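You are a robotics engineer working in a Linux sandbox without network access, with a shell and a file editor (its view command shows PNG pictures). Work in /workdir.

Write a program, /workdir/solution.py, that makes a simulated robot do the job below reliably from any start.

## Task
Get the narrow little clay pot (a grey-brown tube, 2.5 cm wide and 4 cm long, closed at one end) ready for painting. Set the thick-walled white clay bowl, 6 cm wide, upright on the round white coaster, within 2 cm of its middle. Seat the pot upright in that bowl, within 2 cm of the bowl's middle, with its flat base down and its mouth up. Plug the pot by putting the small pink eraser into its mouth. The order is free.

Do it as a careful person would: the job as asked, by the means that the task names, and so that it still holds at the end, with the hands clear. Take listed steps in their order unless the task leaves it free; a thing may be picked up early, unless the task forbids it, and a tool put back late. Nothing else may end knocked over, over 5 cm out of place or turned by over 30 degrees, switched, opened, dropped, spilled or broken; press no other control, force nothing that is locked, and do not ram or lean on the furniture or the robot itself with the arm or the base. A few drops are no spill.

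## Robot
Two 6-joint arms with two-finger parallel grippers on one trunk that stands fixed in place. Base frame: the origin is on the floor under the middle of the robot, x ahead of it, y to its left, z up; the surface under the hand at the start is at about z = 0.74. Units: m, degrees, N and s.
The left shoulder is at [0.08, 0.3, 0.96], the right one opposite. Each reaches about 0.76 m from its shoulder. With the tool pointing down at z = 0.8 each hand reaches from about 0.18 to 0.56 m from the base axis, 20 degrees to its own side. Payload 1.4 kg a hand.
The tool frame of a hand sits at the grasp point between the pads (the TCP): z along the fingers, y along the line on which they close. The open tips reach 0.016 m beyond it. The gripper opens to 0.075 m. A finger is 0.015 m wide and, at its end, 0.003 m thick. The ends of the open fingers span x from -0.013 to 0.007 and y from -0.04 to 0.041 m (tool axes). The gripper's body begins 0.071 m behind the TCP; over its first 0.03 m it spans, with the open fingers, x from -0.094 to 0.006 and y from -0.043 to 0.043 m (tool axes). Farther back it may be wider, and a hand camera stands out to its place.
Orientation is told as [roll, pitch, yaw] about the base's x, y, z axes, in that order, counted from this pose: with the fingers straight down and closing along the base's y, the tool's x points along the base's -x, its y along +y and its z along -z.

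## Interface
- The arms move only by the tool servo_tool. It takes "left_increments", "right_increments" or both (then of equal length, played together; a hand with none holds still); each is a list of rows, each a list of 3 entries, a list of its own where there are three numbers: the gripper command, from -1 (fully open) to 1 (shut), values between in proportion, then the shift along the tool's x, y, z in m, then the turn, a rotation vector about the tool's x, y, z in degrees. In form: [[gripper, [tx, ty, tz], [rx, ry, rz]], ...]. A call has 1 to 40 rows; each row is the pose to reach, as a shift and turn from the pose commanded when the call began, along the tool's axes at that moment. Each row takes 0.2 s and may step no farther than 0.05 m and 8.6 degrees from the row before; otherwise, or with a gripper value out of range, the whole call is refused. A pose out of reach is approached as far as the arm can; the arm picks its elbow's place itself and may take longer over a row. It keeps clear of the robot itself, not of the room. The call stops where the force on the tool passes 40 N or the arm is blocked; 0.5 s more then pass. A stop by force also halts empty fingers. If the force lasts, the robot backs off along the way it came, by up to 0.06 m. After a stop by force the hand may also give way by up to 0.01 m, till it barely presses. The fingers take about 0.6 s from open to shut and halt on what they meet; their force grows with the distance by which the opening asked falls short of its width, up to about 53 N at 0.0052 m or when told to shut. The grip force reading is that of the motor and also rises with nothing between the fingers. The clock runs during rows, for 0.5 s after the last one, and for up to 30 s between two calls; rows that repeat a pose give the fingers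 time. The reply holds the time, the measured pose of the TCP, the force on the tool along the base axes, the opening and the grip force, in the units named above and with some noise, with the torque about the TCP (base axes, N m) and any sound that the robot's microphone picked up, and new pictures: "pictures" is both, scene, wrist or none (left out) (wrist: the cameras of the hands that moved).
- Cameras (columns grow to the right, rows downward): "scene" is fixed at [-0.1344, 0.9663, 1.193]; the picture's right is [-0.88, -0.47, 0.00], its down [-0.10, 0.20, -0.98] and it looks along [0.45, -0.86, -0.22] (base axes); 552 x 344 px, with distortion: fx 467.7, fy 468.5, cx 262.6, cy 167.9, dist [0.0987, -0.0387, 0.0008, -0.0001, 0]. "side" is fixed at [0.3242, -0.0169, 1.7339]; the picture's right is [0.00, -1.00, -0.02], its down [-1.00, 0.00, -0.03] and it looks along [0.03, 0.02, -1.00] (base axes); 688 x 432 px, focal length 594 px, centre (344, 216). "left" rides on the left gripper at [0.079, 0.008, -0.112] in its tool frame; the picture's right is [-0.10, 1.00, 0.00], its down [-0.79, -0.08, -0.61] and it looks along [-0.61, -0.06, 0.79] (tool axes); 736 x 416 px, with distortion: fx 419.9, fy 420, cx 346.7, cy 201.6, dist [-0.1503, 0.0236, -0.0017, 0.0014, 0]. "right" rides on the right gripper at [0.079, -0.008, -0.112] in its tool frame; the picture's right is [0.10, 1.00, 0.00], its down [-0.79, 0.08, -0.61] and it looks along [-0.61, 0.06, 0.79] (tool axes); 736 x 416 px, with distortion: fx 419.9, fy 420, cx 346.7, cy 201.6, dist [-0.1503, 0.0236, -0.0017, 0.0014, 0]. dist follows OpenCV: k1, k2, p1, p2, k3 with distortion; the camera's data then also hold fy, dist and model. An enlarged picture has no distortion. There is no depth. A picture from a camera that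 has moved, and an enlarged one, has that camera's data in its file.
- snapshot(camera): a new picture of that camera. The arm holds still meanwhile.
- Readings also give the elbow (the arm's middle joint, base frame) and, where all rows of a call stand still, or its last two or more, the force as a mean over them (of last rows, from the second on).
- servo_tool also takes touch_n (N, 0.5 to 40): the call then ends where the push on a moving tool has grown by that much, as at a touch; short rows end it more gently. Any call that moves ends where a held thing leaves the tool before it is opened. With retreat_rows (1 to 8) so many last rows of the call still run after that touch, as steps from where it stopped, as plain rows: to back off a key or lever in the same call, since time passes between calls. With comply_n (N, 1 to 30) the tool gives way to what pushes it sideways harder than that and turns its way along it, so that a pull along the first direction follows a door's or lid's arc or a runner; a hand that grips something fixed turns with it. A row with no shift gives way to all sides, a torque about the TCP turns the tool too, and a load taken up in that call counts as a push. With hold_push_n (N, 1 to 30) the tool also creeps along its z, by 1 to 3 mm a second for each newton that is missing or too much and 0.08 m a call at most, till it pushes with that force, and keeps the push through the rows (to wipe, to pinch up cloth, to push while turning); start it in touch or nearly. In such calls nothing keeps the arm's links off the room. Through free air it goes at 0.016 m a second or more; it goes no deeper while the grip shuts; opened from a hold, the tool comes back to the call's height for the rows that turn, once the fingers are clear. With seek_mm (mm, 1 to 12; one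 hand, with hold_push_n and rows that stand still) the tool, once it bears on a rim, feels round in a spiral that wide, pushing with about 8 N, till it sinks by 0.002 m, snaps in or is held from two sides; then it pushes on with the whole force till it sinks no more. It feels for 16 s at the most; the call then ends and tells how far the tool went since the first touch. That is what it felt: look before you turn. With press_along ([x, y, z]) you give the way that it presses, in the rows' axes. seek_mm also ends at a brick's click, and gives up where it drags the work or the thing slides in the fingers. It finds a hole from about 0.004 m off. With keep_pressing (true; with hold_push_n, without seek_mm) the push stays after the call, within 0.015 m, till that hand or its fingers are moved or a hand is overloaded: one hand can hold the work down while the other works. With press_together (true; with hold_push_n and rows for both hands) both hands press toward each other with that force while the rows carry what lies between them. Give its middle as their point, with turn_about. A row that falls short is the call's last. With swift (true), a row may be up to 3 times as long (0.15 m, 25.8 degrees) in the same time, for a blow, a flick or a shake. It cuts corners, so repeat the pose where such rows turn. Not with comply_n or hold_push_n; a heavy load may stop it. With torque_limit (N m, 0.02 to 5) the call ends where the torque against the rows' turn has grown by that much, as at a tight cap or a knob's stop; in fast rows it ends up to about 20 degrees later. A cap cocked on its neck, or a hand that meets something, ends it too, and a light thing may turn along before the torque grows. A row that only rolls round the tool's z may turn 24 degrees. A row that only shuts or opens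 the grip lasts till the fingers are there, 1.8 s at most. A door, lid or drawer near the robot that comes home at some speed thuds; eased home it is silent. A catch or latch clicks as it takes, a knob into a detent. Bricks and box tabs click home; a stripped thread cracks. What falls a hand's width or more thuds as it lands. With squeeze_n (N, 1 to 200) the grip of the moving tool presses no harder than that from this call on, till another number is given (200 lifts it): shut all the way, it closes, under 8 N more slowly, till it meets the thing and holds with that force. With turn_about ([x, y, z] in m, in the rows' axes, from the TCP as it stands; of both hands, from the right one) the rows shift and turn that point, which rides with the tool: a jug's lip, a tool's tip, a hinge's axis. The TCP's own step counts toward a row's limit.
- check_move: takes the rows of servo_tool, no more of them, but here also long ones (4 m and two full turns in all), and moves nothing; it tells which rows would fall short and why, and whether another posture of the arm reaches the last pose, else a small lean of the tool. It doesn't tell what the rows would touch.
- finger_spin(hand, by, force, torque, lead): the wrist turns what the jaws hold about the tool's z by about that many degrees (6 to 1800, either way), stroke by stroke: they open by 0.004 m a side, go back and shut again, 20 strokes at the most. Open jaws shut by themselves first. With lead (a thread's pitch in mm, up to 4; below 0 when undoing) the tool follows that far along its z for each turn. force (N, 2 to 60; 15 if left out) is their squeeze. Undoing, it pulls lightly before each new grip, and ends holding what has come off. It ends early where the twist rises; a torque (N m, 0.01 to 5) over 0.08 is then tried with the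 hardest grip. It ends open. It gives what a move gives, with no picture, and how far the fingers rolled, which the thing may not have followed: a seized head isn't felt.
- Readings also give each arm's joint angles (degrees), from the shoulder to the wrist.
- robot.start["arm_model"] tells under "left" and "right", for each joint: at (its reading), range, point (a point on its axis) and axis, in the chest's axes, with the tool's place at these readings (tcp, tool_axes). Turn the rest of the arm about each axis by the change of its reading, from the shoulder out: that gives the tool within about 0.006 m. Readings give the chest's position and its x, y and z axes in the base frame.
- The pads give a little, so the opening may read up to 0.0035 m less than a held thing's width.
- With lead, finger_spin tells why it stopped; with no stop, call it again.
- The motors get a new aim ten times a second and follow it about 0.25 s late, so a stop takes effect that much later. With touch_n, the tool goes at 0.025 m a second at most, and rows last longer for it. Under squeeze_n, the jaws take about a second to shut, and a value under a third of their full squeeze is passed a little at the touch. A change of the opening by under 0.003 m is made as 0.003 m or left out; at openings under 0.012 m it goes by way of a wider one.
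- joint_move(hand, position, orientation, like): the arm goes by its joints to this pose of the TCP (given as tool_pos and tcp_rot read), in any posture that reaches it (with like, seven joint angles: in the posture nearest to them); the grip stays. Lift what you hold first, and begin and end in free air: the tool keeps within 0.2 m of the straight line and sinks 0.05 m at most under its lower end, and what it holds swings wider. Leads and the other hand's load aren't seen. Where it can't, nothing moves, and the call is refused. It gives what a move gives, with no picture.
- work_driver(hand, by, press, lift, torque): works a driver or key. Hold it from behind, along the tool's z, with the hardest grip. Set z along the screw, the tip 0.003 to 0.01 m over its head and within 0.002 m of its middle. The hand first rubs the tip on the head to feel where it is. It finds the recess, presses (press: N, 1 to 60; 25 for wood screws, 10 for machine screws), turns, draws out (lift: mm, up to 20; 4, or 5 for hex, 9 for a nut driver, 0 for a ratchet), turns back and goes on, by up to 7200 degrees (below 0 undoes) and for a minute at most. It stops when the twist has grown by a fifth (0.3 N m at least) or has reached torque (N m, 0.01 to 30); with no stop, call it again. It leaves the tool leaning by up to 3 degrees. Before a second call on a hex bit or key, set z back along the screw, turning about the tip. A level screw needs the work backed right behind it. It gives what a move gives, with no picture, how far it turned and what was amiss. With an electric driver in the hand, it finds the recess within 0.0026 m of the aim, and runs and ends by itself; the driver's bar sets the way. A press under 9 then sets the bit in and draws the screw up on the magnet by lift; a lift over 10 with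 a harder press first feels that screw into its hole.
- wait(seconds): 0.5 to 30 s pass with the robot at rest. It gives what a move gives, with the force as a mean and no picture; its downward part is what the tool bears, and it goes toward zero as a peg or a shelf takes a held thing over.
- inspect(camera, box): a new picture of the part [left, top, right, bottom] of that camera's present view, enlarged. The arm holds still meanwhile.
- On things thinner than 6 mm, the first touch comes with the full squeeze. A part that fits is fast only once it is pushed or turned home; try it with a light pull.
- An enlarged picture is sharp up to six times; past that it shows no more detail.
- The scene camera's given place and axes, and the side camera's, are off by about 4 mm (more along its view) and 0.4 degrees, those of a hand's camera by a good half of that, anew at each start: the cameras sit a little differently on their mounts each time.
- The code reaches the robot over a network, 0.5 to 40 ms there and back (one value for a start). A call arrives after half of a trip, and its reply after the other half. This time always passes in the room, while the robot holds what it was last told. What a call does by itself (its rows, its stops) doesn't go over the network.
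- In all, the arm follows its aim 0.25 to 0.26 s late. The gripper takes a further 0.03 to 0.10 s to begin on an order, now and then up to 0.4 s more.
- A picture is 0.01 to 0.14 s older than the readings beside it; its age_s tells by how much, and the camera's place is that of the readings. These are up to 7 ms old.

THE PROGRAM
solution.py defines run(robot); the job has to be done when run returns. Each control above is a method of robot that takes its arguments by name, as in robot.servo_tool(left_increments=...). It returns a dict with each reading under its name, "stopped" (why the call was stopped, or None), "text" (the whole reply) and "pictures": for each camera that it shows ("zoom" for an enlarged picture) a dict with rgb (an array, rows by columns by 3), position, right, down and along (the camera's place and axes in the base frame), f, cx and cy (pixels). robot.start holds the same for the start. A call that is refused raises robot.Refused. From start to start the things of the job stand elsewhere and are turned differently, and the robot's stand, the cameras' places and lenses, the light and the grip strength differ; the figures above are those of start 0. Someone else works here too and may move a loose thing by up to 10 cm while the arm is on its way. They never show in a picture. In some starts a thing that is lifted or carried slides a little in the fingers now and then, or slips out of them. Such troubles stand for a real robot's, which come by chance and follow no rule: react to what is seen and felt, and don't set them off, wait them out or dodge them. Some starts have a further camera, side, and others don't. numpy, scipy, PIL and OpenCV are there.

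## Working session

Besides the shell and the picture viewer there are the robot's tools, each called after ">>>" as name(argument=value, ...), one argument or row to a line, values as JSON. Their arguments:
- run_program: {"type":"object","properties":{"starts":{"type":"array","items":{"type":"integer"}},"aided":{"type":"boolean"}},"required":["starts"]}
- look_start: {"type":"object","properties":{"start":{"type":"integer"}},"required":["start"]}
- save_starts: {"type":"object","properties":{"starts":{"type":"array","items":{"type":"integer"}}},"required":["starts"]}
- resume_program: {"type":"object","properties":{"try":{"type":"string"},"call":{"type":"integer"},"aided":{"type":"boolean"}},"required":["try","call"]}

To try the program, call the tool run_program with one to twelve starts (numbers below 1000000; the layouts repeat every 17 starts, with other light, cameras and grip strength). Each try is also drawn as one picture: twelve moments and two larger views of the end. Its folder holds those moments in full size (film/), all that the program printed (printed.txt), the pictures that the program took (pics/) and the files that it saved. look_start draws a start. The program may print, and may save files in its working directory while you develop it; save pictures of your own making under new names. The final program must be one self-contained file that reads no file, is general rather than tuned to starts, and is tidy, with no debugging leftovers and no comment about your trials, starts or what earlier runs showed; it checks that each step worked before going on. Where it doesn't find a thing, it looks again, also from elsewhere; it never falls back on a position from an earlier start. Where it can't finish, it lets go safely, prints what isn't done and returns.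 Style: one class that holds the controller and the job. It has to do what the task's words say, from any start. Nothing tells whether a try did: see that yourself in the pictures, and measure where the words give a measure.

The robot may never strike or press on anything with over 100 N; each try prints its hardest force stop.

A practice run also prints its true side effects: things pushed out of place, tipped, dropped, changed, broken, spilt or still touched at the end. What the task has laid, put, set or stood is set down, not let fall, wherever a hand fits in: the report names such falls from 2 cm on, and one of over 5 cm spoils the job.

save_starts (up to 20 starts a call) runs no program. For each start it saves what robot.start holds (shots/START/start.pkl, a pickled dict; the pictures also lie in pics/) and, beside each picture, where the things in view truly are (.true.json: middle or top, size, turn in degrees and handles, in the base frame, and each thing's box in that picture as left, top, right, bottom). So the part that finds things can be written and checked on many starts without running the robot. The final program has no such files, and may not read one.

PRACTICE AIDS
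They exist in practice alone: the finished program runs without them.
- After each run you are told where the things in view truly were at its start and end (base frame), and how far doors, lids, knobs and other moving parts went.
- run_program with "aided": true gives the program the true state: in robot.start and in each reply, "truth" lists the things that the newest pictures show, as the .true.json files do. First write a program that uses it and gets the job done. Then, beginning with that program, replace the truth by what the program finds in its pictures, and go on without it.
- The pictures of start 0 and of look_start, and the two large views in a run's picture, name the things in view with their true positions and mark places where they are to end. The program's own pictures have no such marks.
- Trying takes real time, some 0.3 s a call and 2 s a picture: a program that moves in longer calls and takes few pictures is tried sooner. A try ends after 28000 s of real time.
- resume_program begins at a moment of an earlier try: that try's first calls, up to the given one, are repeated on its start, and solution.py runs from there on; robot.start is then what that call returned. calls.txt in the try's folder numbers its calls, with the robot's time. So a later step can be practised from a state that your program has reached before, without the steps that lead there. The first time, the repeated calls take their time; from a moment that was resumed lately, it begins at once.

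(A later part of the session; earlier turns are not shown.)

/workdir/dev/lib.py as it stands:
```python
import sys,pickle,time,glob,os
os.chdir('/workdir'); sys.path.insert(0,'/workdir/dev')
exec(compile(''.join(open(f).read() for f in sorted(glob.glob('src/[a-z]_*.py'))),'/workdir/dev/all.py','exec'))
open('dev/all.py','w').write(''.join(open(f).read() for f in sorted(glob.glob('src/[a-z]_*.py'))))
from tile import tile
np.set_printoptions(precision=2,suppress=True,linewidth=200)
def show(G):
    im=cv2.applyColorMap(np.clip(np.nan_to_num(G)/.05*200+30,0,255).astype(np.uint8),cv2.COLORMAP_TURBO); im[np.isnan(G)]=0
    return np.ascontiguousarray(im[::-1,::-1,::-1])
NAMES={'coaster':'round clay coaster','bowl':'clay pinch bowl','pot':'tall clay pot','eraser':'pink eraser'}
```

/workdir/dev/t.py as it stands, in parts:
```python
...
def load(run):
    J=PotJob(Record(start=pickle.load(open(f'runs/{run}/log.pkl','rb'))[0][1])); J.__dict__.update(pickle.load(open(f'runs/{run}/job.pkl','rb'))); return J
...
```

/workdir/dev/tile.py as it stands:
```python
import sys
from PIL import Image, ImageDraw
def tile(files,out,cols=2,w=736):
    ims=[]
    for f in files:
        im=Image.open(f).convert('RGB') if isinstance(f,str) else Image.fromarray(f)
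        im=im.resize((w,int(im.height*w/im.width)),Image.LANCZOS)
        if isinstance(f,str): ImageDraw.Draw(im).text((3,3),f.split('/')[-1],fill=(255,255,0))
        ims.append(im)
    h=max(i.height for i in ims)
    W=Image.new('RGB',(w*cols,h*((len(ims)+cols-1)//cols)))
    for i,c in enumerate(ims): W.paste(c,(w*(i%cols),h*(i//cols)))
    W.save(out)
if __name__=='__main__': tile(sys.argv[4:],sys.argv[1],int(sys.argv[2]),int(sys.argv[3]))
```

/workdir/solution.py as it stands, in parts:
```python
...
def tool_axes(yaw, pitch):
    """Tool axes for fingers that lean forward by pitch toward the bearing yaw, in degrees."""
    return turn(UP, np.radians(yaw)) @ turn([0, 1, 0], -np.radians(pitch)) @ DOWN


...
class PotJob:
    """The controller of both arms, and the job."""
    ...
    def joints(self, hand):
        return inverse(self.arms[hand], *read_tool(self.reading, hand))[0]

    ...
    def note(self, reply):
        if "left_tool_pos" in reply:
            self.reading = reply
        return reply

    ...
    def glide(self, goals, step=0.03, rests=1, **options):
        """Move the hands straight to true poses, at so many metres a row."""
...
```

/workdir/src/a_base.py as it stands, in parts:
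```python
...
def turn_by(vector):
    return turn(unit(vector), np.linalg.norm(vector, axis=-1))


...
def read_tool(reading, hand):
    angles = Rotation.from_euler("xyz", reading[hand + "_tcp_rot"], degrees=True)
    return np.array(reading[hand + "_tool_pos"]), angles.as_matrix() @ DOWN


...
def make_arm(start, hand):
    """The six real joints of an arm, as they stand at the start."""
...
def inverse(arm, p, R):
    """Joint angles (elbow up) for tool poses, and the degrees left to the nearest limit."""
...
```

```bash
cd /workdir && head -c 9000 runs/006_start14/printed.txt; ls runs/006_start14
```

```text
SURVEY {'bowl': array([638.9, 323.7, 749.5]), 'coaster': array([556.7,  54.9, 743.8]), 'pot': array([550. ,  -6.3, 760.1]), 'eraser': array([591.8, 241.5, 751.8])} seats {'left': array([ 1.9, -1. , -1.3]), 'right': array([-2.8,  0.8,  2.2])}
PLAN bowl left lean 30 z [0.49, 0.08, -0.87] -> [556.7  54.9 756.7] [0. 0. 1.] True v 1.04 t 25
  glide r to [ 330. -340.  240.] by [-180.9  -67.   -19.3] miss [ 3.  -0.9  1.3] 0.1 F [1.4 0.2 0. ] w 74.7  
  fingers l 73.2 -> 75.0 force 0.1 
  glide l to [633.6 322.9  66.4] by [ 123.2   42.4 -182.1] miss [ 1.  -3.5 10.2] 0.9 F [ 2.4 -0.2  1. ] w 75.0  
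   look l matched 1094 fix [ 2.1 -0.1  0.3] 0.6 f 419 {'bowl': ([0.647, 0.316, 0.751], 0), 'coaster': ([0.564, 0.051, 0.744], 0), 'pot': ([0.556, -0.009, 0.76], 0), 'eraser': ([0.6, 0.237, 0.753], 0)}
    fit#0 bowl share 0.68 n 92 moved [-0.4 -1.  -0.1] turned 0.3 tilt 1.1 base [638.3 322.6  -0.5]
  glide l to [633.3 322.   66.3] by [ -3.5   2.7 -10.6] miss [ 1.3 -0.6  1.4] 0.7 F [ 5.2 -0.1  1.1] w 75.0  
   look l matched 1003 fix [ 0.2 -0.5  0. ] 0.1 f 419 
    fit#1 bowl share 0.65 n 101 moved [-0.1 -0.  -0.1] turned 0.3 tilt 1.3 base [638.2 322.5  -0.6]
  glide l to [633.2 322.   39.3] by [ -1.6   1.1 -28.5] miss [-0.4  0.3  2.8] 0.3 F [-0.2 -0.3  2. ] w 75.0  
   look l matched 986 fix [0.1 0.  0.2] 0.0 f 419 
    fit#2 bowl share 0.70 n 112 moved [-0.  -0.2 -0. ] turned 0.3 tilt 1.6 base [638.1 322.3  -0.6]
  glide l to [633.3 321.8  21.3] by [  0.3  -0.5 -21. ] miss [-2.2  0.4 -2.7] 0.4 F [-7.5 -0.7  2.1] w 75.0  
   look l matched 856 fix [ 0.2 -0.1  0.2] 0.0 f 419 
    fit#3 bowl share 0.79 n 106 moved [-0.1 -0.3 -0. ] turned 0.3 tilt 1.8 base [638.  322.   -0.6]
  glide l to [633.2 321.6  21.3] by [ 1.9 -0.6  2.6] miss [ 0.7  0.8 -1.8] 0.3 F [-8.5 -0.5  0.7] w 75.0  
   look l matched 874 fix [ 0.  0. -0.] 0.0 f 419 
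    fit#4 bowl share 0.77 n 106 moved [ 0.1  0.2 -0. ] turned 0.3 tilt 2.0 base [638.1 322.2  -0.7]
  glide l to [633.4 321.8  21.3] by [-0.6 -0.6  1.9] miss [0.7 0.6 0. ] 0.2 F [ 4.5 -1.2  0.5] w 75.0  
   look l matched 1054 fix [-0.1 -0.1 -0. ] 0.0 f 419 
    fit#5 bowl share 0.78 n 107 moved [ 0. -0.  0.] turned 0.2 tilt 2.2 base [638.  322.1  -0.6]
  fingers l 0.0 -> 56.7 force 14.5 
  glide l to [633.8 322.   40.8] by [ 0.  0. 20.] miss [ -7.2   0.1 -17.2] 1.9 F [-2.8  0.3 -2.2] w 56.7  
 PICK True
   look l matched 1050 fix [-0.   0.1 -0.4] 0.0 f 419 {'bowl': ([0.639, 0.318, 0.752], 2)}
    fit#6 bowl share 0.79 n 98 moved [-0.5  0.4  0. ] turned 1.5 tilt 5.4 base [629.  322.8   1.3]
  glide l to [626.6 322.1  73.3] by [ 0.  0. 50.] miss [ 0.3  0.5 -2.6] 0.2 F [ 0.6  0.3 -2.4] w 56.7  
  glide l to [553.3  58.1  73.3] by [ -73.5 -264.6    2.6] miss [ 1.6  3.9 10.6] 1.5 F [ 2.4 -0.1 -0.1] w 56.7  
  glide l to [553.3  58.1  51.4] by [ -1.6  -3.9 -32.4] miss [ 1.1 -0.8  5.4] 0.5 F [-0.7  0.9  0.4] w 56.7  
   look l matched 570 fix [ 0.6  5.  -2.1] 0.4 f 419 {'bowl': ([0.566, 0.055, 0.784], 3)}
   look r matched 298 fix [ 0.2 -0.5  0.1] 0.2 f 1461 
    fit#7 bowl share 0.78 n 171 moved [ 1.  -1.   0.5] turned 0.3 tilt 0.3 base [559.4  58.2  33.5]
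    fit#9 coaster share 0.60 n 181 moved [-0.3 -0.4 -0.2] turned 0.1 tilt 0.8 base [556.4  54.4   0.1]
  glide l to [552.   58.6  50.9] by [-2.9 -3.7 -3.9] miss [ 1.6  0.9 -0.3] 0.6 F [ 2.1 -0.3  1.1] w 56.7  
   look l matched 713 fix [0.1 0.3 0. ] 0.0 f 419 {'bowl': ([0.565, 0.052, 0.78], 4)}
   look r matched 489 fix [ 0.  -0.  -0.1] 0.0 f 1461 
    fit#11 bowl share 0.78 n 171 moved [ 0.1 -0.1 -0.2] turned 0.1 tilt 0.6 base [558.4  55.6  29.1]
    fit#13 coaster share 0.62 n 173 moved [ 0.  -0.1 -0. ] turned 0.1 tilt 0.8 base [556.5  54.3   0.1]
  glide l to [552.   58.6  33.1] by [ -1.7  -1.2 -17.5] miss [ 0.3 -1.5  2.2] 0.3 F [-0.1  0.3  1.4] w 56.4  
   look l matched 792 fix [0.  0.1 0.1] 0.0 f 419 {'bowl': ([0.564, 0.049, 0.763], 6)}
   look r matched 679 fix [ 0. -0.  0.] 0.0 f 1461 
    fit#15 bowl share 0.75 n 169 moved [ 0.4 -0.6 -1.4] turned 0.8 tilt 1.0 base [557.3  52.3  12.5]
    fit#17 coaster share 0.58 n 162 moved [ 0.1 -0.2  0.1] turned 0.1 tilt 0.8 base [556.5  54.1   0.2]
  glide l to [551.4  59.   28. ] by [-0.9  1.8 -7.3] miss [ 1.2 -1.9  3. ] 0.2 F [-0.2  0.3  1.9] w 56.4  
  fingers l 73.2 -> 73.5 force 0.0 
  glide l to [552.6  56.9  75.4] by [ 0.  0. 45.] miss [ -4.5   2.6 -18.1] 1.4 F [ 0.4  0.2 -3.1] w 73.5  
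   look l matched 901 fix [-0.  -0.1 -0.4] 0.0 f 419 {'bowl': ([0.565, 0.049, 0.757], 0)}
   look r matched 912 fix [ 0.   0.  -0.1] 0.0 f 1453 
    fit#19 bowl share 0.76 n 203 moved [ 1.8 -2.  -0.2] turned 2.0 tilt 2.0 base [557.9  52.2   6.6]
 PUT True
PLAN pot left lean 40 z [0.12, -0.63, -0.77] -> [558.1  52.2 771.6] [0. 0. 1.] True v 0.54 t 96
  fingers l 40.6 -> 40.5 force 0.1 
  glide l to [548.7   0.1  80.4] by [  1.5 -59.6  21.6] miss [ 5.4 -0.4 13.6] 1.6 F [-7.2  2.9  0.5] w 40.5  
   look l matched 178 fix [-0.6 -1.1  0.2] 0.2 f 419 
    fit#21 pot share 0.74 n 103 moved [-0.   0.4  0. ] turned 0.2 tilt 0.3 base [550.   -5.9   0.2]
  glide l to [548.7   0.6  80.4] by [ -4.9   2.  -13.8] miss [-0.2 -1.8  3.4] 0.4 F [ 0.6 -0.3  1.9] w 40.5  
   look l matched 262 fix [-0.1  0.1 -0. ] 0.0 f 419 
    fit#22 pot share 0.80 n 117 moved [-0.1 -0.3 -0. ] turned 0.1 tilt 0.4 base [549.9  -6.2   0.2]
  glide l to [548.6   0.3  53.4] by [  0.2   1.4 -30.4] miss [-1.1 -0.3 -1.9] 0.5 F [-4.7  2.   1.3] w 40.5  
   look l matched 412 fix [-0.3 -0.1  0.2] 0.0 f 419 
    fit#23 pot share 0.83 n 129 moved [-0.1 -0.2 -0.1] turned 0.3 tilt 0.6 base [549.9  -6.5   0. ]
  glide l to [548.4   0.1  35.2] by [  1.2   0.2 -16.4] miss [ 1.6 -0.9  3.5] 0.1 F [-0.5  0.7  1.3] w 40.5  
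   look l matched 645 fix [-0.3 -0.3  0.1] 0.1 f 419 
    fit#24 pot share 0.87 n 86 moved [ 0.1 -0.5 -0.1] turned 0.2 tilt 0.8 base [550.   -7.1  -0. ]
  glide l to [548.5  -0.4  35.2] by [-1.3  0.6 -3.7] miss [-1.6  1.3 -6.5] 0.4 F [ 1.1 -1.8  0.8] w 40.5  
   look l matched 580 fix [-0.3 -0.2 -0.1] 0.1 f 419 
    fit#25 pot share 0.89 n 84 moved [ 0.  -0.4 -0.1] turned 0.1 tilt 0.8 base [550.   -7.5  -0.1]
  glide l to [548.5  -0.7  35.1] by [ 2.  -1.4  6.4] miss [-2.7  1.4 -6.1] 0.5 F [ 0.2 -0.3 -0.3] w 40.5  
   look l matched 620 fix [-0.1 -0.1 -0.2] 0.0 f 419 
    fit#26 pot share 0.90 n 84 moved [ 0.  -0.1  0.1] turned 0.2 tilt 0.9 base [550.   -7.6  -0.1]
  glide l to [548.5  -0.7  35.1] by [ 2.8 -1.3  6.3] miss [-0.2  0.6 -1.5] 0.2 F [ 7.5 -4.  -2.4] w 40.5  
   look l matched 633 fix [-0.2 -0.1 -0.2] 0.0 f 419 
    fit#27 pot share 0.87 n 84 moved [-0.  -0.3  0.1] turned 0.4 tilt 1.1 base [550.  -8.   0.]
  glide l to [548.5  -0.9  35.1] by [ 0.4 -0.7  1.7] miss [-0.  -0.7 -1.3] 0.2 F [11.  -3.7 -2. ] w 40.5  
   look l matched 751 fix [-0.1 -0.  -0.1] 0.0 f 419 
    fit#28 pot share 0.89 n 84 moved [0.  0.1 0. ] turned 0.2 tilt 1.3 base [550.  -8.   0.]
  fingers l 0.0 -> 24.0 force 14.2 
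  glide l to [546.1  -1.2  51.4] by [ 0.  0. 20.] miss [-2.2  1.4 -4.8] 0.5 F [ 1.2 -0.4 -2.8] w 24.0  
 PICK True
   look l matched 838 fix [-0.1 -0.1 -0.1] 0.0 f 419 {'pot': ([0.551, -0.009, 0.775], 1)}
    fit#29 pot share 0.91 n 91 moved [-0.7 -0.7  2.3] turned 1.1 tilt 1.0 base [543.7  -6.6  15.1]
  glide l to [543.8   0.1  86.5] by [ 0.  0. 40.] miss [0.6 0.4 0.3] 0.2 F [ 0.8  0.8 -2.6] w 24.0  
  glide l to [551.7  54.   86.5] by [ 7.4 53.5 -0.3] miss [3.2 0.2 3.9] 0.4 F [ 9.  -4.9 -1.1] w 24.0  
  glide l to [551.7  54.   80. ] by [ -3.2  -0.2 -10.3] miss [ 0.1 -1.2  3.4] 0.3 F [ 4.5 -1.4 -1.1] w 24.0  
   look l matched 853 fix [ 1.2  3.8 -2.2] 0.5 f 419 {'pot': ([0.564, 0.053, 0.811], 1)}
   look r matched 1073 fix [0.1 0.  0. ] 0.0 f 1412 
    fit#30 pot share 0.83 n 133 moved [-2.3  1.2  0.8] turned 0.3 tilt 0.3 base [557.1  56.2  50.7]
    fit#32 bowl share 0.67 n 210 moved [ 0.6 -0.3 -0.2] turned 0.0 tilt 2.0 base [558.5  52.    6.4]
  glide l to [554.6  52.5  79. ] by [ 1.5 -4.1 -2.3] miss [-1.5  1.8  2.8] 0.2 F [-2.5  2.6 -0.1] w 24.0  
   look l matched 889 fix [0.2 0.2 0.1] 0.0 f 419 {'pot': ([0.564, 0.051, 0.812], 0)}
   look r matched 1314 fix [ 0.1 -0.   0. ] 0.0 f 1412 {'pot': ([0.564, 0.05, 0.812], 0)}
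    fit#34 pot share 0.84 n 133 moved [ 0.2 -0.1  0.2] turned 0.4 tilt 0.3 base [557.6  53.7  51.5]
    fit#36 bowl share 0.68 n 208 moved [ 0.3  0.1 -0.2] turned 0.0 tilt 2.0 base [558.8  52.1   6.2]
  glide l to [554.7  52.6  60.6] by [  1.5  -1.9 -21.3] miss [ 3.1 -3.3  7.4] 1.4 F [-2.7  1.8  1.3] w 24.0  
   look l matched 716 fix [0.2 0.1 0.3] 0.0 f 419 {'pot': ([0.569, 0.046, 0.799], 1)}
   look r matched 1654 fix [ 0.1  0.  -0. ] 0.0 f 1412 
    fit#38 pot share 0.84 n 129 moved [0.1 0.1 0.3] turned 0.5 tilt 1.0 base [562.7  48.4  38.3]
    fit#40 bowl share 0.68 n 183 moved [ 0.1  0.2 -0.1] turned 0.0 tilt 2.1 base [558.9  52.3   6.2]
  glide l to [554.6  52.8  60.2] by [-3.3  3.4 -8.1] miss [ 1.  -1.7  1.9] 0.5 F [1.7 0.6 1. ] w 24.0  
   look l matched 818 fix [0.1 0.  0.1] 0.0 f 419 {'pot': ([0.567, 0.047, 0.792], 1)}
   look r matched 1648 fix calls.txt
cmd.pkl
film
film.png
fits.pkl
fits0.jpg
fits1.jpg
pics
printed.txt
relief0.png
solution.py
state0.pkl
```

View /workdir/runs/006_start14/fits0.jpg

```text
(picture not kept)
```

```bash
cd /workdir && cat > dev/lag.py <<'E'
from lib import *
run,h=sys.argv[1:3]; n=int(run.split('start')[1])
st=pickle.load(open(f'shots/{n}/start.pkl','rb')); arm=make_arm(st,h); C=pickle.load(open(f'runs/{run}/cmd.pkl','rb'))
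p,R=read_tool(st,h); qc0=q0=inverse(arm,p,R)[0]; t0=0
print(C[3][2]['text'])
for name,k,r in C:
    if h+'_tool_pos' not in r: continue
    rows=k.get(h+'_increments')
    if rows: p,R=p+R@rows[-1][1],R@turn_by(np.radians(rows[-1][2]))
    qc=inverse(arm,p,R)[0]; q=inverse(arm,*read_tool(r,h))[0]
    if rows or np.abs(q-q0).max()>.0005: print('%5.1f %s%2d'%(r['clock'],name[:2],len(rows or [])),'dc',*['%6.2f'%x for x in np.degrees(qc-qc0)],' dq',*['%6.2f'%x for x in np.degrees(q-q0)],' lag',*['%5.2f'%x for x in np.degrees(q-qc)])
    qc0,q0=qc,q
E
python dev/lag.py 006_start14 left
```

```text
clock: 7.1
left_tool_pos: [0.4289, 0.29, 0.9947]
left_tcp_rot: [0.5, -8.1, -0.1]
left_wrist_force: [-5.0, 0.1, -1.6]
left_wrist_torque: [-0.05, -0.02, -0.04]
left_grip_width: 0.075
left_gripper_force: 0.2
left_joint angles: [1.7, 24.5, 0.0, 70.4, 77.0, 90.8, 1.6]
left_elbow: [0.1901, 0.2961, 1.2]
right_tool_pos: [0.4294, -0.2896, 0.9957]
right_tcp_rot: [0.3, -7.7, -0.2]
right_wrist_force: [1.3, -0.1, 0.6]
right_wrist_torque: [0.02, 0.01, 0.0]
right_grip_width: 0.075
right_gripper_force: 0.1
right_joint angles: [1.4, 25.1, 0.0, 69.5, 77.8, 89.9, 1.6]
right_elbow: [0.1919, -0.2969, 1.1992]
right joints allow a turn about the tool's z of: [120.0, -120.0]
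chest position: [-0.0, 0.0001, 0.9599]
chest axes: [[1.0, 0.0, 0.0], [0.0, 1.0, 0.0], [0.0, 0.0, 1.0]]
  1.4 se 4 dc   0.00  -2.53 -14.70  17.23  -0.00   0.00  dq   0.21  -1.61 -14.63  17.16  -0.02   0.22  lag  0.21  0.92  0.07 -0.07 -0.02  0.22
  4.5 se13 dc  49.95  -0.04  -8.05   0.41   0.20  49.84  dq  49.76  -1.39  -7.71  -0.00   0.04  49.63  lag  0.02 -0.44  0.41 -0.48 -0.19  0.01
  6.0 se 0 dc   0.00   0.00   0.00   0.00   0.00   0.00  dq  -0.02   0.03  -0.06   0.04  -0.00  -0.02  lag  0.00 -0.41  0.34 -0.44 -0.19 -0.00
  8.6 se 5 dc  -0.24   1.28  -0.72   0.53  -0.54  -0.13  dq  -0.13   1.44  -0.80   0.66  -0.15  -0.13  lag  0.10 -0.25  0.26 -0.31  0.20 -0.00
 10.9 se 8 dc  -1.74 -14.24  22.30  -1.26  -0.56  -1.66  dq  -1.53 -13.36  21.85  -0.80  -0.17  -1.42  lag  0.32  0.63 -0.19  0.16  0.59  0.24
 12.9 se 7 dc  13.91   1.17  -2.24   0.04  -0.24   5.92  dq  13.49   0.30  -1.87  -0.15  -0.62   5.59  lag -0.10 -0.24  0.18 -0.04  0.21 -0.09
 14.9 se 7 dc  12.71   9.45 -11.66   2.99   0.20   0.60  dq  12.58   9.38 -11.78   2.89  -0.14   0.78  lag -0.23 -0.31  0.05 -0.14 -0.13  0.08
 16.9 se 7 dc  -3.05  13.50 -23.29   3.13   0.75  -3.39  dq  -2.88  12.96 -22.44   2.63   0.54  -3.40  lag -0.06 -0.86  0.90 -0.63 -0.34  0.07
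 18.9 se 7 dc -10.57  -6.47  10.09  -3.49   0.25  -0.37  dq -10.47  -4.73   8.97  -2.82   0.49  -0.36  lag  0.04  0.88 -0.22  0.03 -0.10  0.09
 21.1 se 8 dc   7.37   8.81 -16.64 -10.30   1.46   1.98  dq   7.17   7.70 -16.55  -9.99   1.38   2.02  lag -0.15 -0.23 -0.14  0.34 -0.18  0.13
 23.1 se 7 dc  -8.25   0.80  -0.28   3.11  -0.72  -1.22  dq  -8.09   0.59  -0.06   2.56  -0.33  -1.09  lag  0.01 -0.44  0.09 -0.22  0.20  0.25
 25.1 se 7 dc  -8.75  -1.38   2.36   0.60  -0.57  -0.71  dq  -8.56  -0.10   1.93   0.76  -0.38  -0.85  lag  0.20  0.84 -0.34 -0.06  0.39  0.11
 52.4 se 0 dc   0.00   0.00   0.00   0.00   0.00   0.00  dq  -0.10  -0.14   0.09  -0.05  -0.03  -0.09  lag  0.10  0.70 -0.26 -0.11  0.36  0.02
 53.5 se 3 dc   0.00   0.00   0.00   0.00   0.00   0.00  dq   0.01   0.00  -0.00   0.00   0.00   0.01  lag  0.12  0.70 -0.26 -0.11  0.37  0.03
 56.2 se 9 dc  -4.62  20.25   8.16 -42.84   2.03   7.09  dq  -4.49  19.17   7.93 -42.29   1.62   6.78  lag  0.25 -0.38 -0.49  0.45 -0.04 -0.28
 58.5 se 3 dc  -0.08   1.08   0.01   0.16   0.80   0.48  dq  -0.16   0.78   0.40  -0.44   0.33   0.45  lag  0.17 -0.67 -0.11 -0.15 -0.51 -0.31
 61.1 se 5 dc  -0.03   2.59   1.43  -3.26   0.39   0.07  dq  -0.03   2.30   1.33  -2.84   0.52   0.31  lag  0.18 -0.97 -0.20  0.26 -0.38 -0.06
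 63.5 se 4 dc  -0.01   2.32   0.35  -2.41  -0.22  -0.20  dq  -0.02   2.31   0.93  -2.63  -0.07  -0.04  lag  0.17 -0.97  0.38  0.04 -0.23  0.10
 65.4 se 2 dc   0.00   0.22  -1.05   0.76  -0.25  -0.13  dq  -0.01   0.57  -1.28   0.62   0.01  -0.02  lag  0.16 -0.63  0.14 -0.10  0.03  0.21
 67.5 se 2 dc  -0.03  -0.04  -0.47   0.81  -0.35  -0.12  dq  -0.03   0.27  -1.12   1.24  -0.14  -0.07  lag  0.16 -0.31 -0.51  0.33  0.24  0.26
 70.8 se 3 dc   0.00   0.00   0.00   0.00   0.00   0.00  dq   0.00  -0.03   0.19  -0.17  -0.10  -0.00  lag  0.16 -0.34 -0.33  0.15  0.14  0.26
 72.2 se 4 dc   0.01  -1.81  -1.17   2.97   0.02   0.00  dq  -0.02  -0.26  -0.71   2.91  -0.00  -0.08  lag  0.12  1.21  0.14  0.09  0.12  0.18
 74.7 se 4 dc   0.02  -3.78  -4.31   8.05  -0.00  -0.01  dq  -0.04  -3.19  -4.93   8.32  -0.06  -0.02  lag  0.05  1.80 -0.48  0.36  0.06  0.18
 78.4 se16 dc  26.19  -9.10  18.54 -12.42 -15.78 -30.58  dq  26.05 -10.89  19.20 -12.42 -15.21 -30.44  lag -0.09  0.01  0.18  0.35  0.64  0.32
 79.6 se 3 dc   0.08   3.63   0.78  -3.59  -1.20   0.21  dq   0.02   3.29   0.21  -2.80  -1.55  -0.14  lag -0.16 -0.34 -0.39  1.15  0.28 -0.03
 83.9 se 3 dc   0.50   0.34   0.21  -0.34   0.17   0.48  dq   0.33   0.22   0.67  -1.13   0.04   0.09  lag -0.32 -0.45  0.07  0.36  0.15 -0.43
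 88.4 se 4 dc   0.19   2.00   0.25  -1.66  -0.01   0.22  dq   0.29   1.70   0.41  -1.87  -0.04   0.34  lag -0.22 -0.75  0.23  0.15  0.12 -0.32
 92.9 se 5 dc  -0.14   0.42   1.01  -1.40  -0.07  -0.13  dq  -0.00   0.35   0.47  -1.04   0.02   0.05  lag -0.08 -0.82 -0.31  0.50  0.22 -0.13
 94.3 se 3 dc   0.00   0.00   0.00   0.00   0.00   0.00  dq   0.03  -0.02   0.24  -0.34   0.02  -0.03  lag -0.04 -0.84 -0.06  0.16  0.24 -0.16
 96.0 se 6 dc  -0.04  -4.22  -2.97   7.20  -0.02  -0.04  dq  -0.09  -2.67  -1.95   6.10  -0.14  -0.10  lag -0.10  0.70  0.95 -0.94  0.13 -0.22
102.8 se 3 dc   0.00   0.00   0.00   0.00   0.00   0.00  dq   0.00  -0.08  -0.41   0.81   0.02   0.09  lag -0.10  0.62  0.54 -0.13  0.15 -0.13
105.1 se 8 dc   1.79   5.82 -14.03   8.92 -18.12 -23.71  dq   1.64   4.64 -14.41   8.86 -17.95 -23.49  lag -0.25 -0.56  0.17 -0.19  0.32  0.10
107.4 se 3 dc  -0.04   0.82   1.25  -0.61  -0.38  -0.32  dq   0.15   0.34   1.50  -0.85  -0.28  -0.22  lag -0.06 -1.04  0.41 -0.42  0.42  0.20
110.1 se 5 dc  -0.15   2.48   2.27  -4.40  -0.16  -0.05  dq  -0.04   2.94   1.64  -3.72  -0.01  -0.07  lag  0.04 -0.57 -0.22  0.26  0.57  0.18
112.7 se 4 dc  -0.10   1.10   2.08  -3.98  -0.18   0.08  dq  -0.12   1.23   0.96  -2.97  -0.21  -0.08  lag  0.03 -0.44 -1.34  1.27  0.54  0.02
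114.8 se 2 dc   0.02  -0.22   1.41  -1.44   0.10   0.21  dq  -0.07   0.20   2.06  -2.14  -0.10   0.10  lag -0.06 -0.01 -0.68  0.57  0.34 -0.09
116.9 se 2 dc   0.06  -0.38  -0.72   0.70   0.11   0.19  dq   0.06  -0.04  -0.10   0.33   0.13   0.08  lag -0.05  0.32 -0.06  0.20  0.36 -0.20
119.2 se 2 dc  -0.06  -0.40  -0.46   0.17  -0.17   0.16  dq  -0.06  -0.21  -0.57   0.31  -0.03   0.00  lag -0.05  0.52 -0.17  0.34  0.50 -0.35
121.3 se 2 dc  -0.10  -0.22   0.24  -0.40  -0.47   0.26  dq   0.02   0.05  -0.02  -0.32  -0.32   0.12  lag  0.07  0.78 -0.44  0.42  0.65 -0.49
124.7 se 3 dc   0.00   0.00   0.00   0.00   0.00   0.00  dq  -0.06   0.01   0.52  -0.20  -0.42   0.14  lag  0.01  0.80  0.08  0.22  0.23 -0.35
125.9 se 3 dc  -0.01  -1.93  -1.01   2.98  -0.06  -0.04  dq   0.00  -1.81  -0.23   2.49   0.05   0.04  lag  0.02  0.91  0.86 -0.27  0.34 -0.27
128.3 se 3 dc  -0.03  -3.11  -3.37   6.59  -0.13  -0.10  dq  -0.04  -3.28  -3.11   6.29  -0.07  -0.05  lag  0.01  0.75  1.13 -0.57  0.40 -0.22
132.1 se16 dc   3.36 -13.10  26.33 -24.62  45.87  60.70  dq   3.02 -12.72  24.65 -23.44  45.16  60.51  lag -0.33  1.14 -0.56  0.61 -0.31 -0.41
133.0 se 2 dc   0.36   0.49   1.77  -2.30   0.64   0.20  dq   0.43   0.10   1.72  -2.10   0.57   0.29  lag -0.26  0.75 -0.61  0.81 -0.38 -0.32
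137.3 se 2 dc   0.29   0.77  -0.71  -0.27   0.08   0.32  dq   0.20   0.03  -0.07  -0.18   0.01   0.08  lag -0.35  0.00  0.03  0.90 -0.45 -0.55
142.1 se 5 dc   0.16   2.95  -0.13  -2.52   0.23   0.03  dq   0.25   2.19   0.10  -3.37   0.08   0.14  lag -0.26 -0.76  0.26  0.05 -0.59 -0.44
146.4 se 3 dc  -0.04   0.48   0.77  -0.37   0.22  -0.25  dq   0.07   0.43   0.55  -0.42   0.37   0.07  lag -0.14 -0.81  0.04  0.00 -0.45 -0.12
150.5 se 2 dc  -0.07  -0.31   1.04  -0.94   0.02  -0.12  dq  -0.08   0.03   1.16  -0.66  -0.06  -0.04  lag -0.15 -0.47  0.16  0.29 -0.53 -0.04
154.7 se 2 dc   0.01  -0.25  -0.44   0.17   0.27  -0.21  dq   0.01  -0.00  -0.13   0.20   0.19  -0.19  lag -0.14 -0.22  0.47  0.32 -0.61 -0.02
159.1 se 2 dc  -0.03  -0.19  -0.63   0.52  -0.05   0.01  dq   0.02  -0.01  -0.52   0.20   0.36   0.06  lag -0.10 -0.04  0.58  0.00 -0.19  0.03
165.1 se 9 dc   0.11   2.26   0.72  -2.95   0.07   0.09  dq   0.08   1.50   0.09  -2.57   0.03   0.05  lag -0.13 -0.79 -0.05  0.38 -0.23 -0.02
166.4 se 3 dc   0.00   0.00   0.00   0.00   0.00   0.00  dq   0.00   0.12  -0.13   0.13  -0.00  -0.03  lag -0.13 -0.68 -0.18  0.51 -0.24 -0.05
168.1 se 6 dc   0.00  -4.89  -2.54   7.41   0.01  -0.00  dq  -0.06  -3.26  -1.92   6.51   0.02  -0.00  lag -0.19  0.95  0.44 -0.39 -0.22 -0.05
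173.0 se 2 dc  -0.00  -0.98  -0.73   1.71   0.00  -0.01  dq  -0.02  -1.09  -0.55   1.72  -0.11  -0.06  lag -0.20  0.84  0.62 -0.39 -0.33 -0.11
176.6 se15 dc -37.53 -34.95  10.98  63.39 -14.68 -22.32  dq -37.03 -35.22  10.59  63.56 -13.75 -22.17  lag  0.30  0.58  0.22 -0.22  0.60  0.04
```

```bash
cd /workdir && python - <<'E'
import pickle
C=pickle.load(open('runs/006_start14/cmd.pkl','rb'))
print([c for c in C if c[0]=='snapshot'][3])
E
cat > dev/exp1.py <<'E'

import pickle
def run(robot):
    J=PotJob(robot); log=[]; h='left'; arm=J.arms[h]
    J.glide({h:(np.array([.55,.15,.90]),tool_axes(-15,35))},rests=3)
    S=Record(cmd=None)
    def keep(tag,r):
        J.note(r); log.append((tag,r['clock'],np.array(r[h+'_joint angles'])[arm.real],J.joints(h),read_tool(r,h),S.cmd))
    S.cmd=read_tool(J.reading,h); keep('0',J.reading)
    def go(tag,d,n,rests=0,dither=0):
        p,R=S.cmd; rows=[[-1,(np.array(d)*k/n/1000@R).tolist(),[0,0,0]] for k in list(range(1,n+1))+[n]*rests]
        S.cmd=p+np.array(d)/1000,R; keep(tag,robot.servo_tool(left_increments=rows,pictures='none'))
    def wait(n,t=.5):
        for _ in range(n): keep('w',robot.wait(seconds=t))
    def still(n):
        for _ in range(n): go('s',[0,0,0],1)
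    wait(6)
    for d in ([0,0,-30],[0,0,30]):
        go('big',d,4); wait(6); wait(2,3); still(3)
    for sg in (-1,1,-1):
        for k in range(12): go('z',[0,0,2*sg],1)
        wait(3)
    for sg in (-1,1):
        for k in range(8): go('x',[1.5*sg,0,0],1)
    for sg in (-1,1):
        for k in range(8): go('y',[0,1.5*sg,0],1)
    for n in (30,10,3):
        go('up',[0,0,25],3); wait(2); go('slow%d'%n,[0,0,-25],n); wait(4)
    pickle.dump(log,open('log.pkl','wb'))
E
cat src/[a-z]_*.py dev/exp1.py > solution.py
```

```text
('snapshot', {'camera': 'right'}, {'stopped': None, 'text': 'taken', 'taken': ''})
```

>>> run_program(
  starts=[14],
)

```text
start 14: the program ran to its end; ended at 135 s after 132 calls; force stops 0; side effects: none; picture: runs/007_start14/film.png
truly, at the start (base frame, m): clay pinch bowl middle [0.647, 0.316, 0.751], turned -62.0 degrees; round clay coaster middle [0.564, 0.051, 0.744], turned -123.0 degrees; tall clay pot middle [0.556, -0.009, 0.76], turned -73.0 degrees; pink eraser middle [0.6, 0.237, 0.753], turned 161.0 degrees; round sponge middle [0.583, -0.351, 0.754]; front end flap middle [0.668, -0.241, 0.892], turned to 22.0 degrees (shut -90.0, open 22.0); terracotta clay pack middle [0.56, -0.1, 0.755], turned -90.0 degrees; lump of soft clay middle [0.52, 0.735, 0.766]; yellow slip cup middle [0.635, -0.121, 0.756], turned -90.0 degrees; canvas board middle [0.545, 0.73, 0.746], turned -90.0 degrees; clay pack middle [0.728, -0.234, 0.774], turned -85.0 degrees; sanding sponge middle [0.543, 0.373, 0.753]; clay roller middle [0.605, 0.73, 0.765], turned -90.0 degrees; green clay shaper middle [0.75, -0.384, 0.745], turned -90.0 degrees; emery cloth middle [0.641, 0.45, 0.743], its own corners [[0.591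, 0.476, 0.755], [0.547, 0.404, 0.744], [0.758, 0.437, 0.745], [0.724, 0.484, 0.74]], 100% lying open; far side flap middle [0.808, -0.307, 0.894], turned to 26.0 degrees (shut -90.0, open 26.0)
truly, at the end (base frame, m): clay pinch bowl middle [0.647, 0.316, 0.751], turned -62.0 degrees; round clay coaster middle [0.564, 0.051, 0.744], turned -123.0 degrees; tall clay pot middle [0.556, -0.009, 0.76], turned -73.0 degrees; pink eraser middle [0.6, 0.237, 0.753], turned 161.0 degrees; clay stopper middle [0.561, 0.173, 0.748], turned -90.0 degrees; small clay dish middle [0.61, 0.147, 0.747], turned -90.0 degrees; paper towel middle [0.612, 0.186, 0.741], its own corners [[0.529, 0.32, 0.74], [0.552, 0.012, 0.74], [0.731, 0.093, 0.74], [0.692, 0.331, 0.741]], 100% lying open; paper towel middle [0.606, 0.246, 0.74], its own corners [[0.533, 0.325, 0.74], [0.541, 0.142, 0.74], [0.696, 0.154, 0.74], [0.66, 0.366, 0.74]], 100% lying open; toothpick middle [0.665, 0.143, 0.742], turned -168.0 degrees; clay coil middle [0.658, 0.091, 0.745], turned -132.0 degrees; steel pottery rib middle [0.675, 0.061, 0.741], turned -90.0 degrees; steel modelling tool middle [0.706, 0.231, 0.743], turned 91.0 degrees; round sponge middle [0.583, -0.351, 0.754]; sanding sponge middle [0.543, 0.373, 0.753]; front end flap middle [0.668, -0.241, 0.892], turned to 22.0 degrees (shut -90.0, open 22.0); terracotta clay pack middle [0.56, -0.1, 0.755], turned -90.0 degrees
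truly, parts that move: front end flap turns from -90 (shut) to 22 (open) degrees: 22 at the start, 22 to 22 on the way, 22 at the end; far side flap turns from -90 (shut) to 26 (open) degrees: 26 at the start, 26 to 26 on the way, 26 at the end
```

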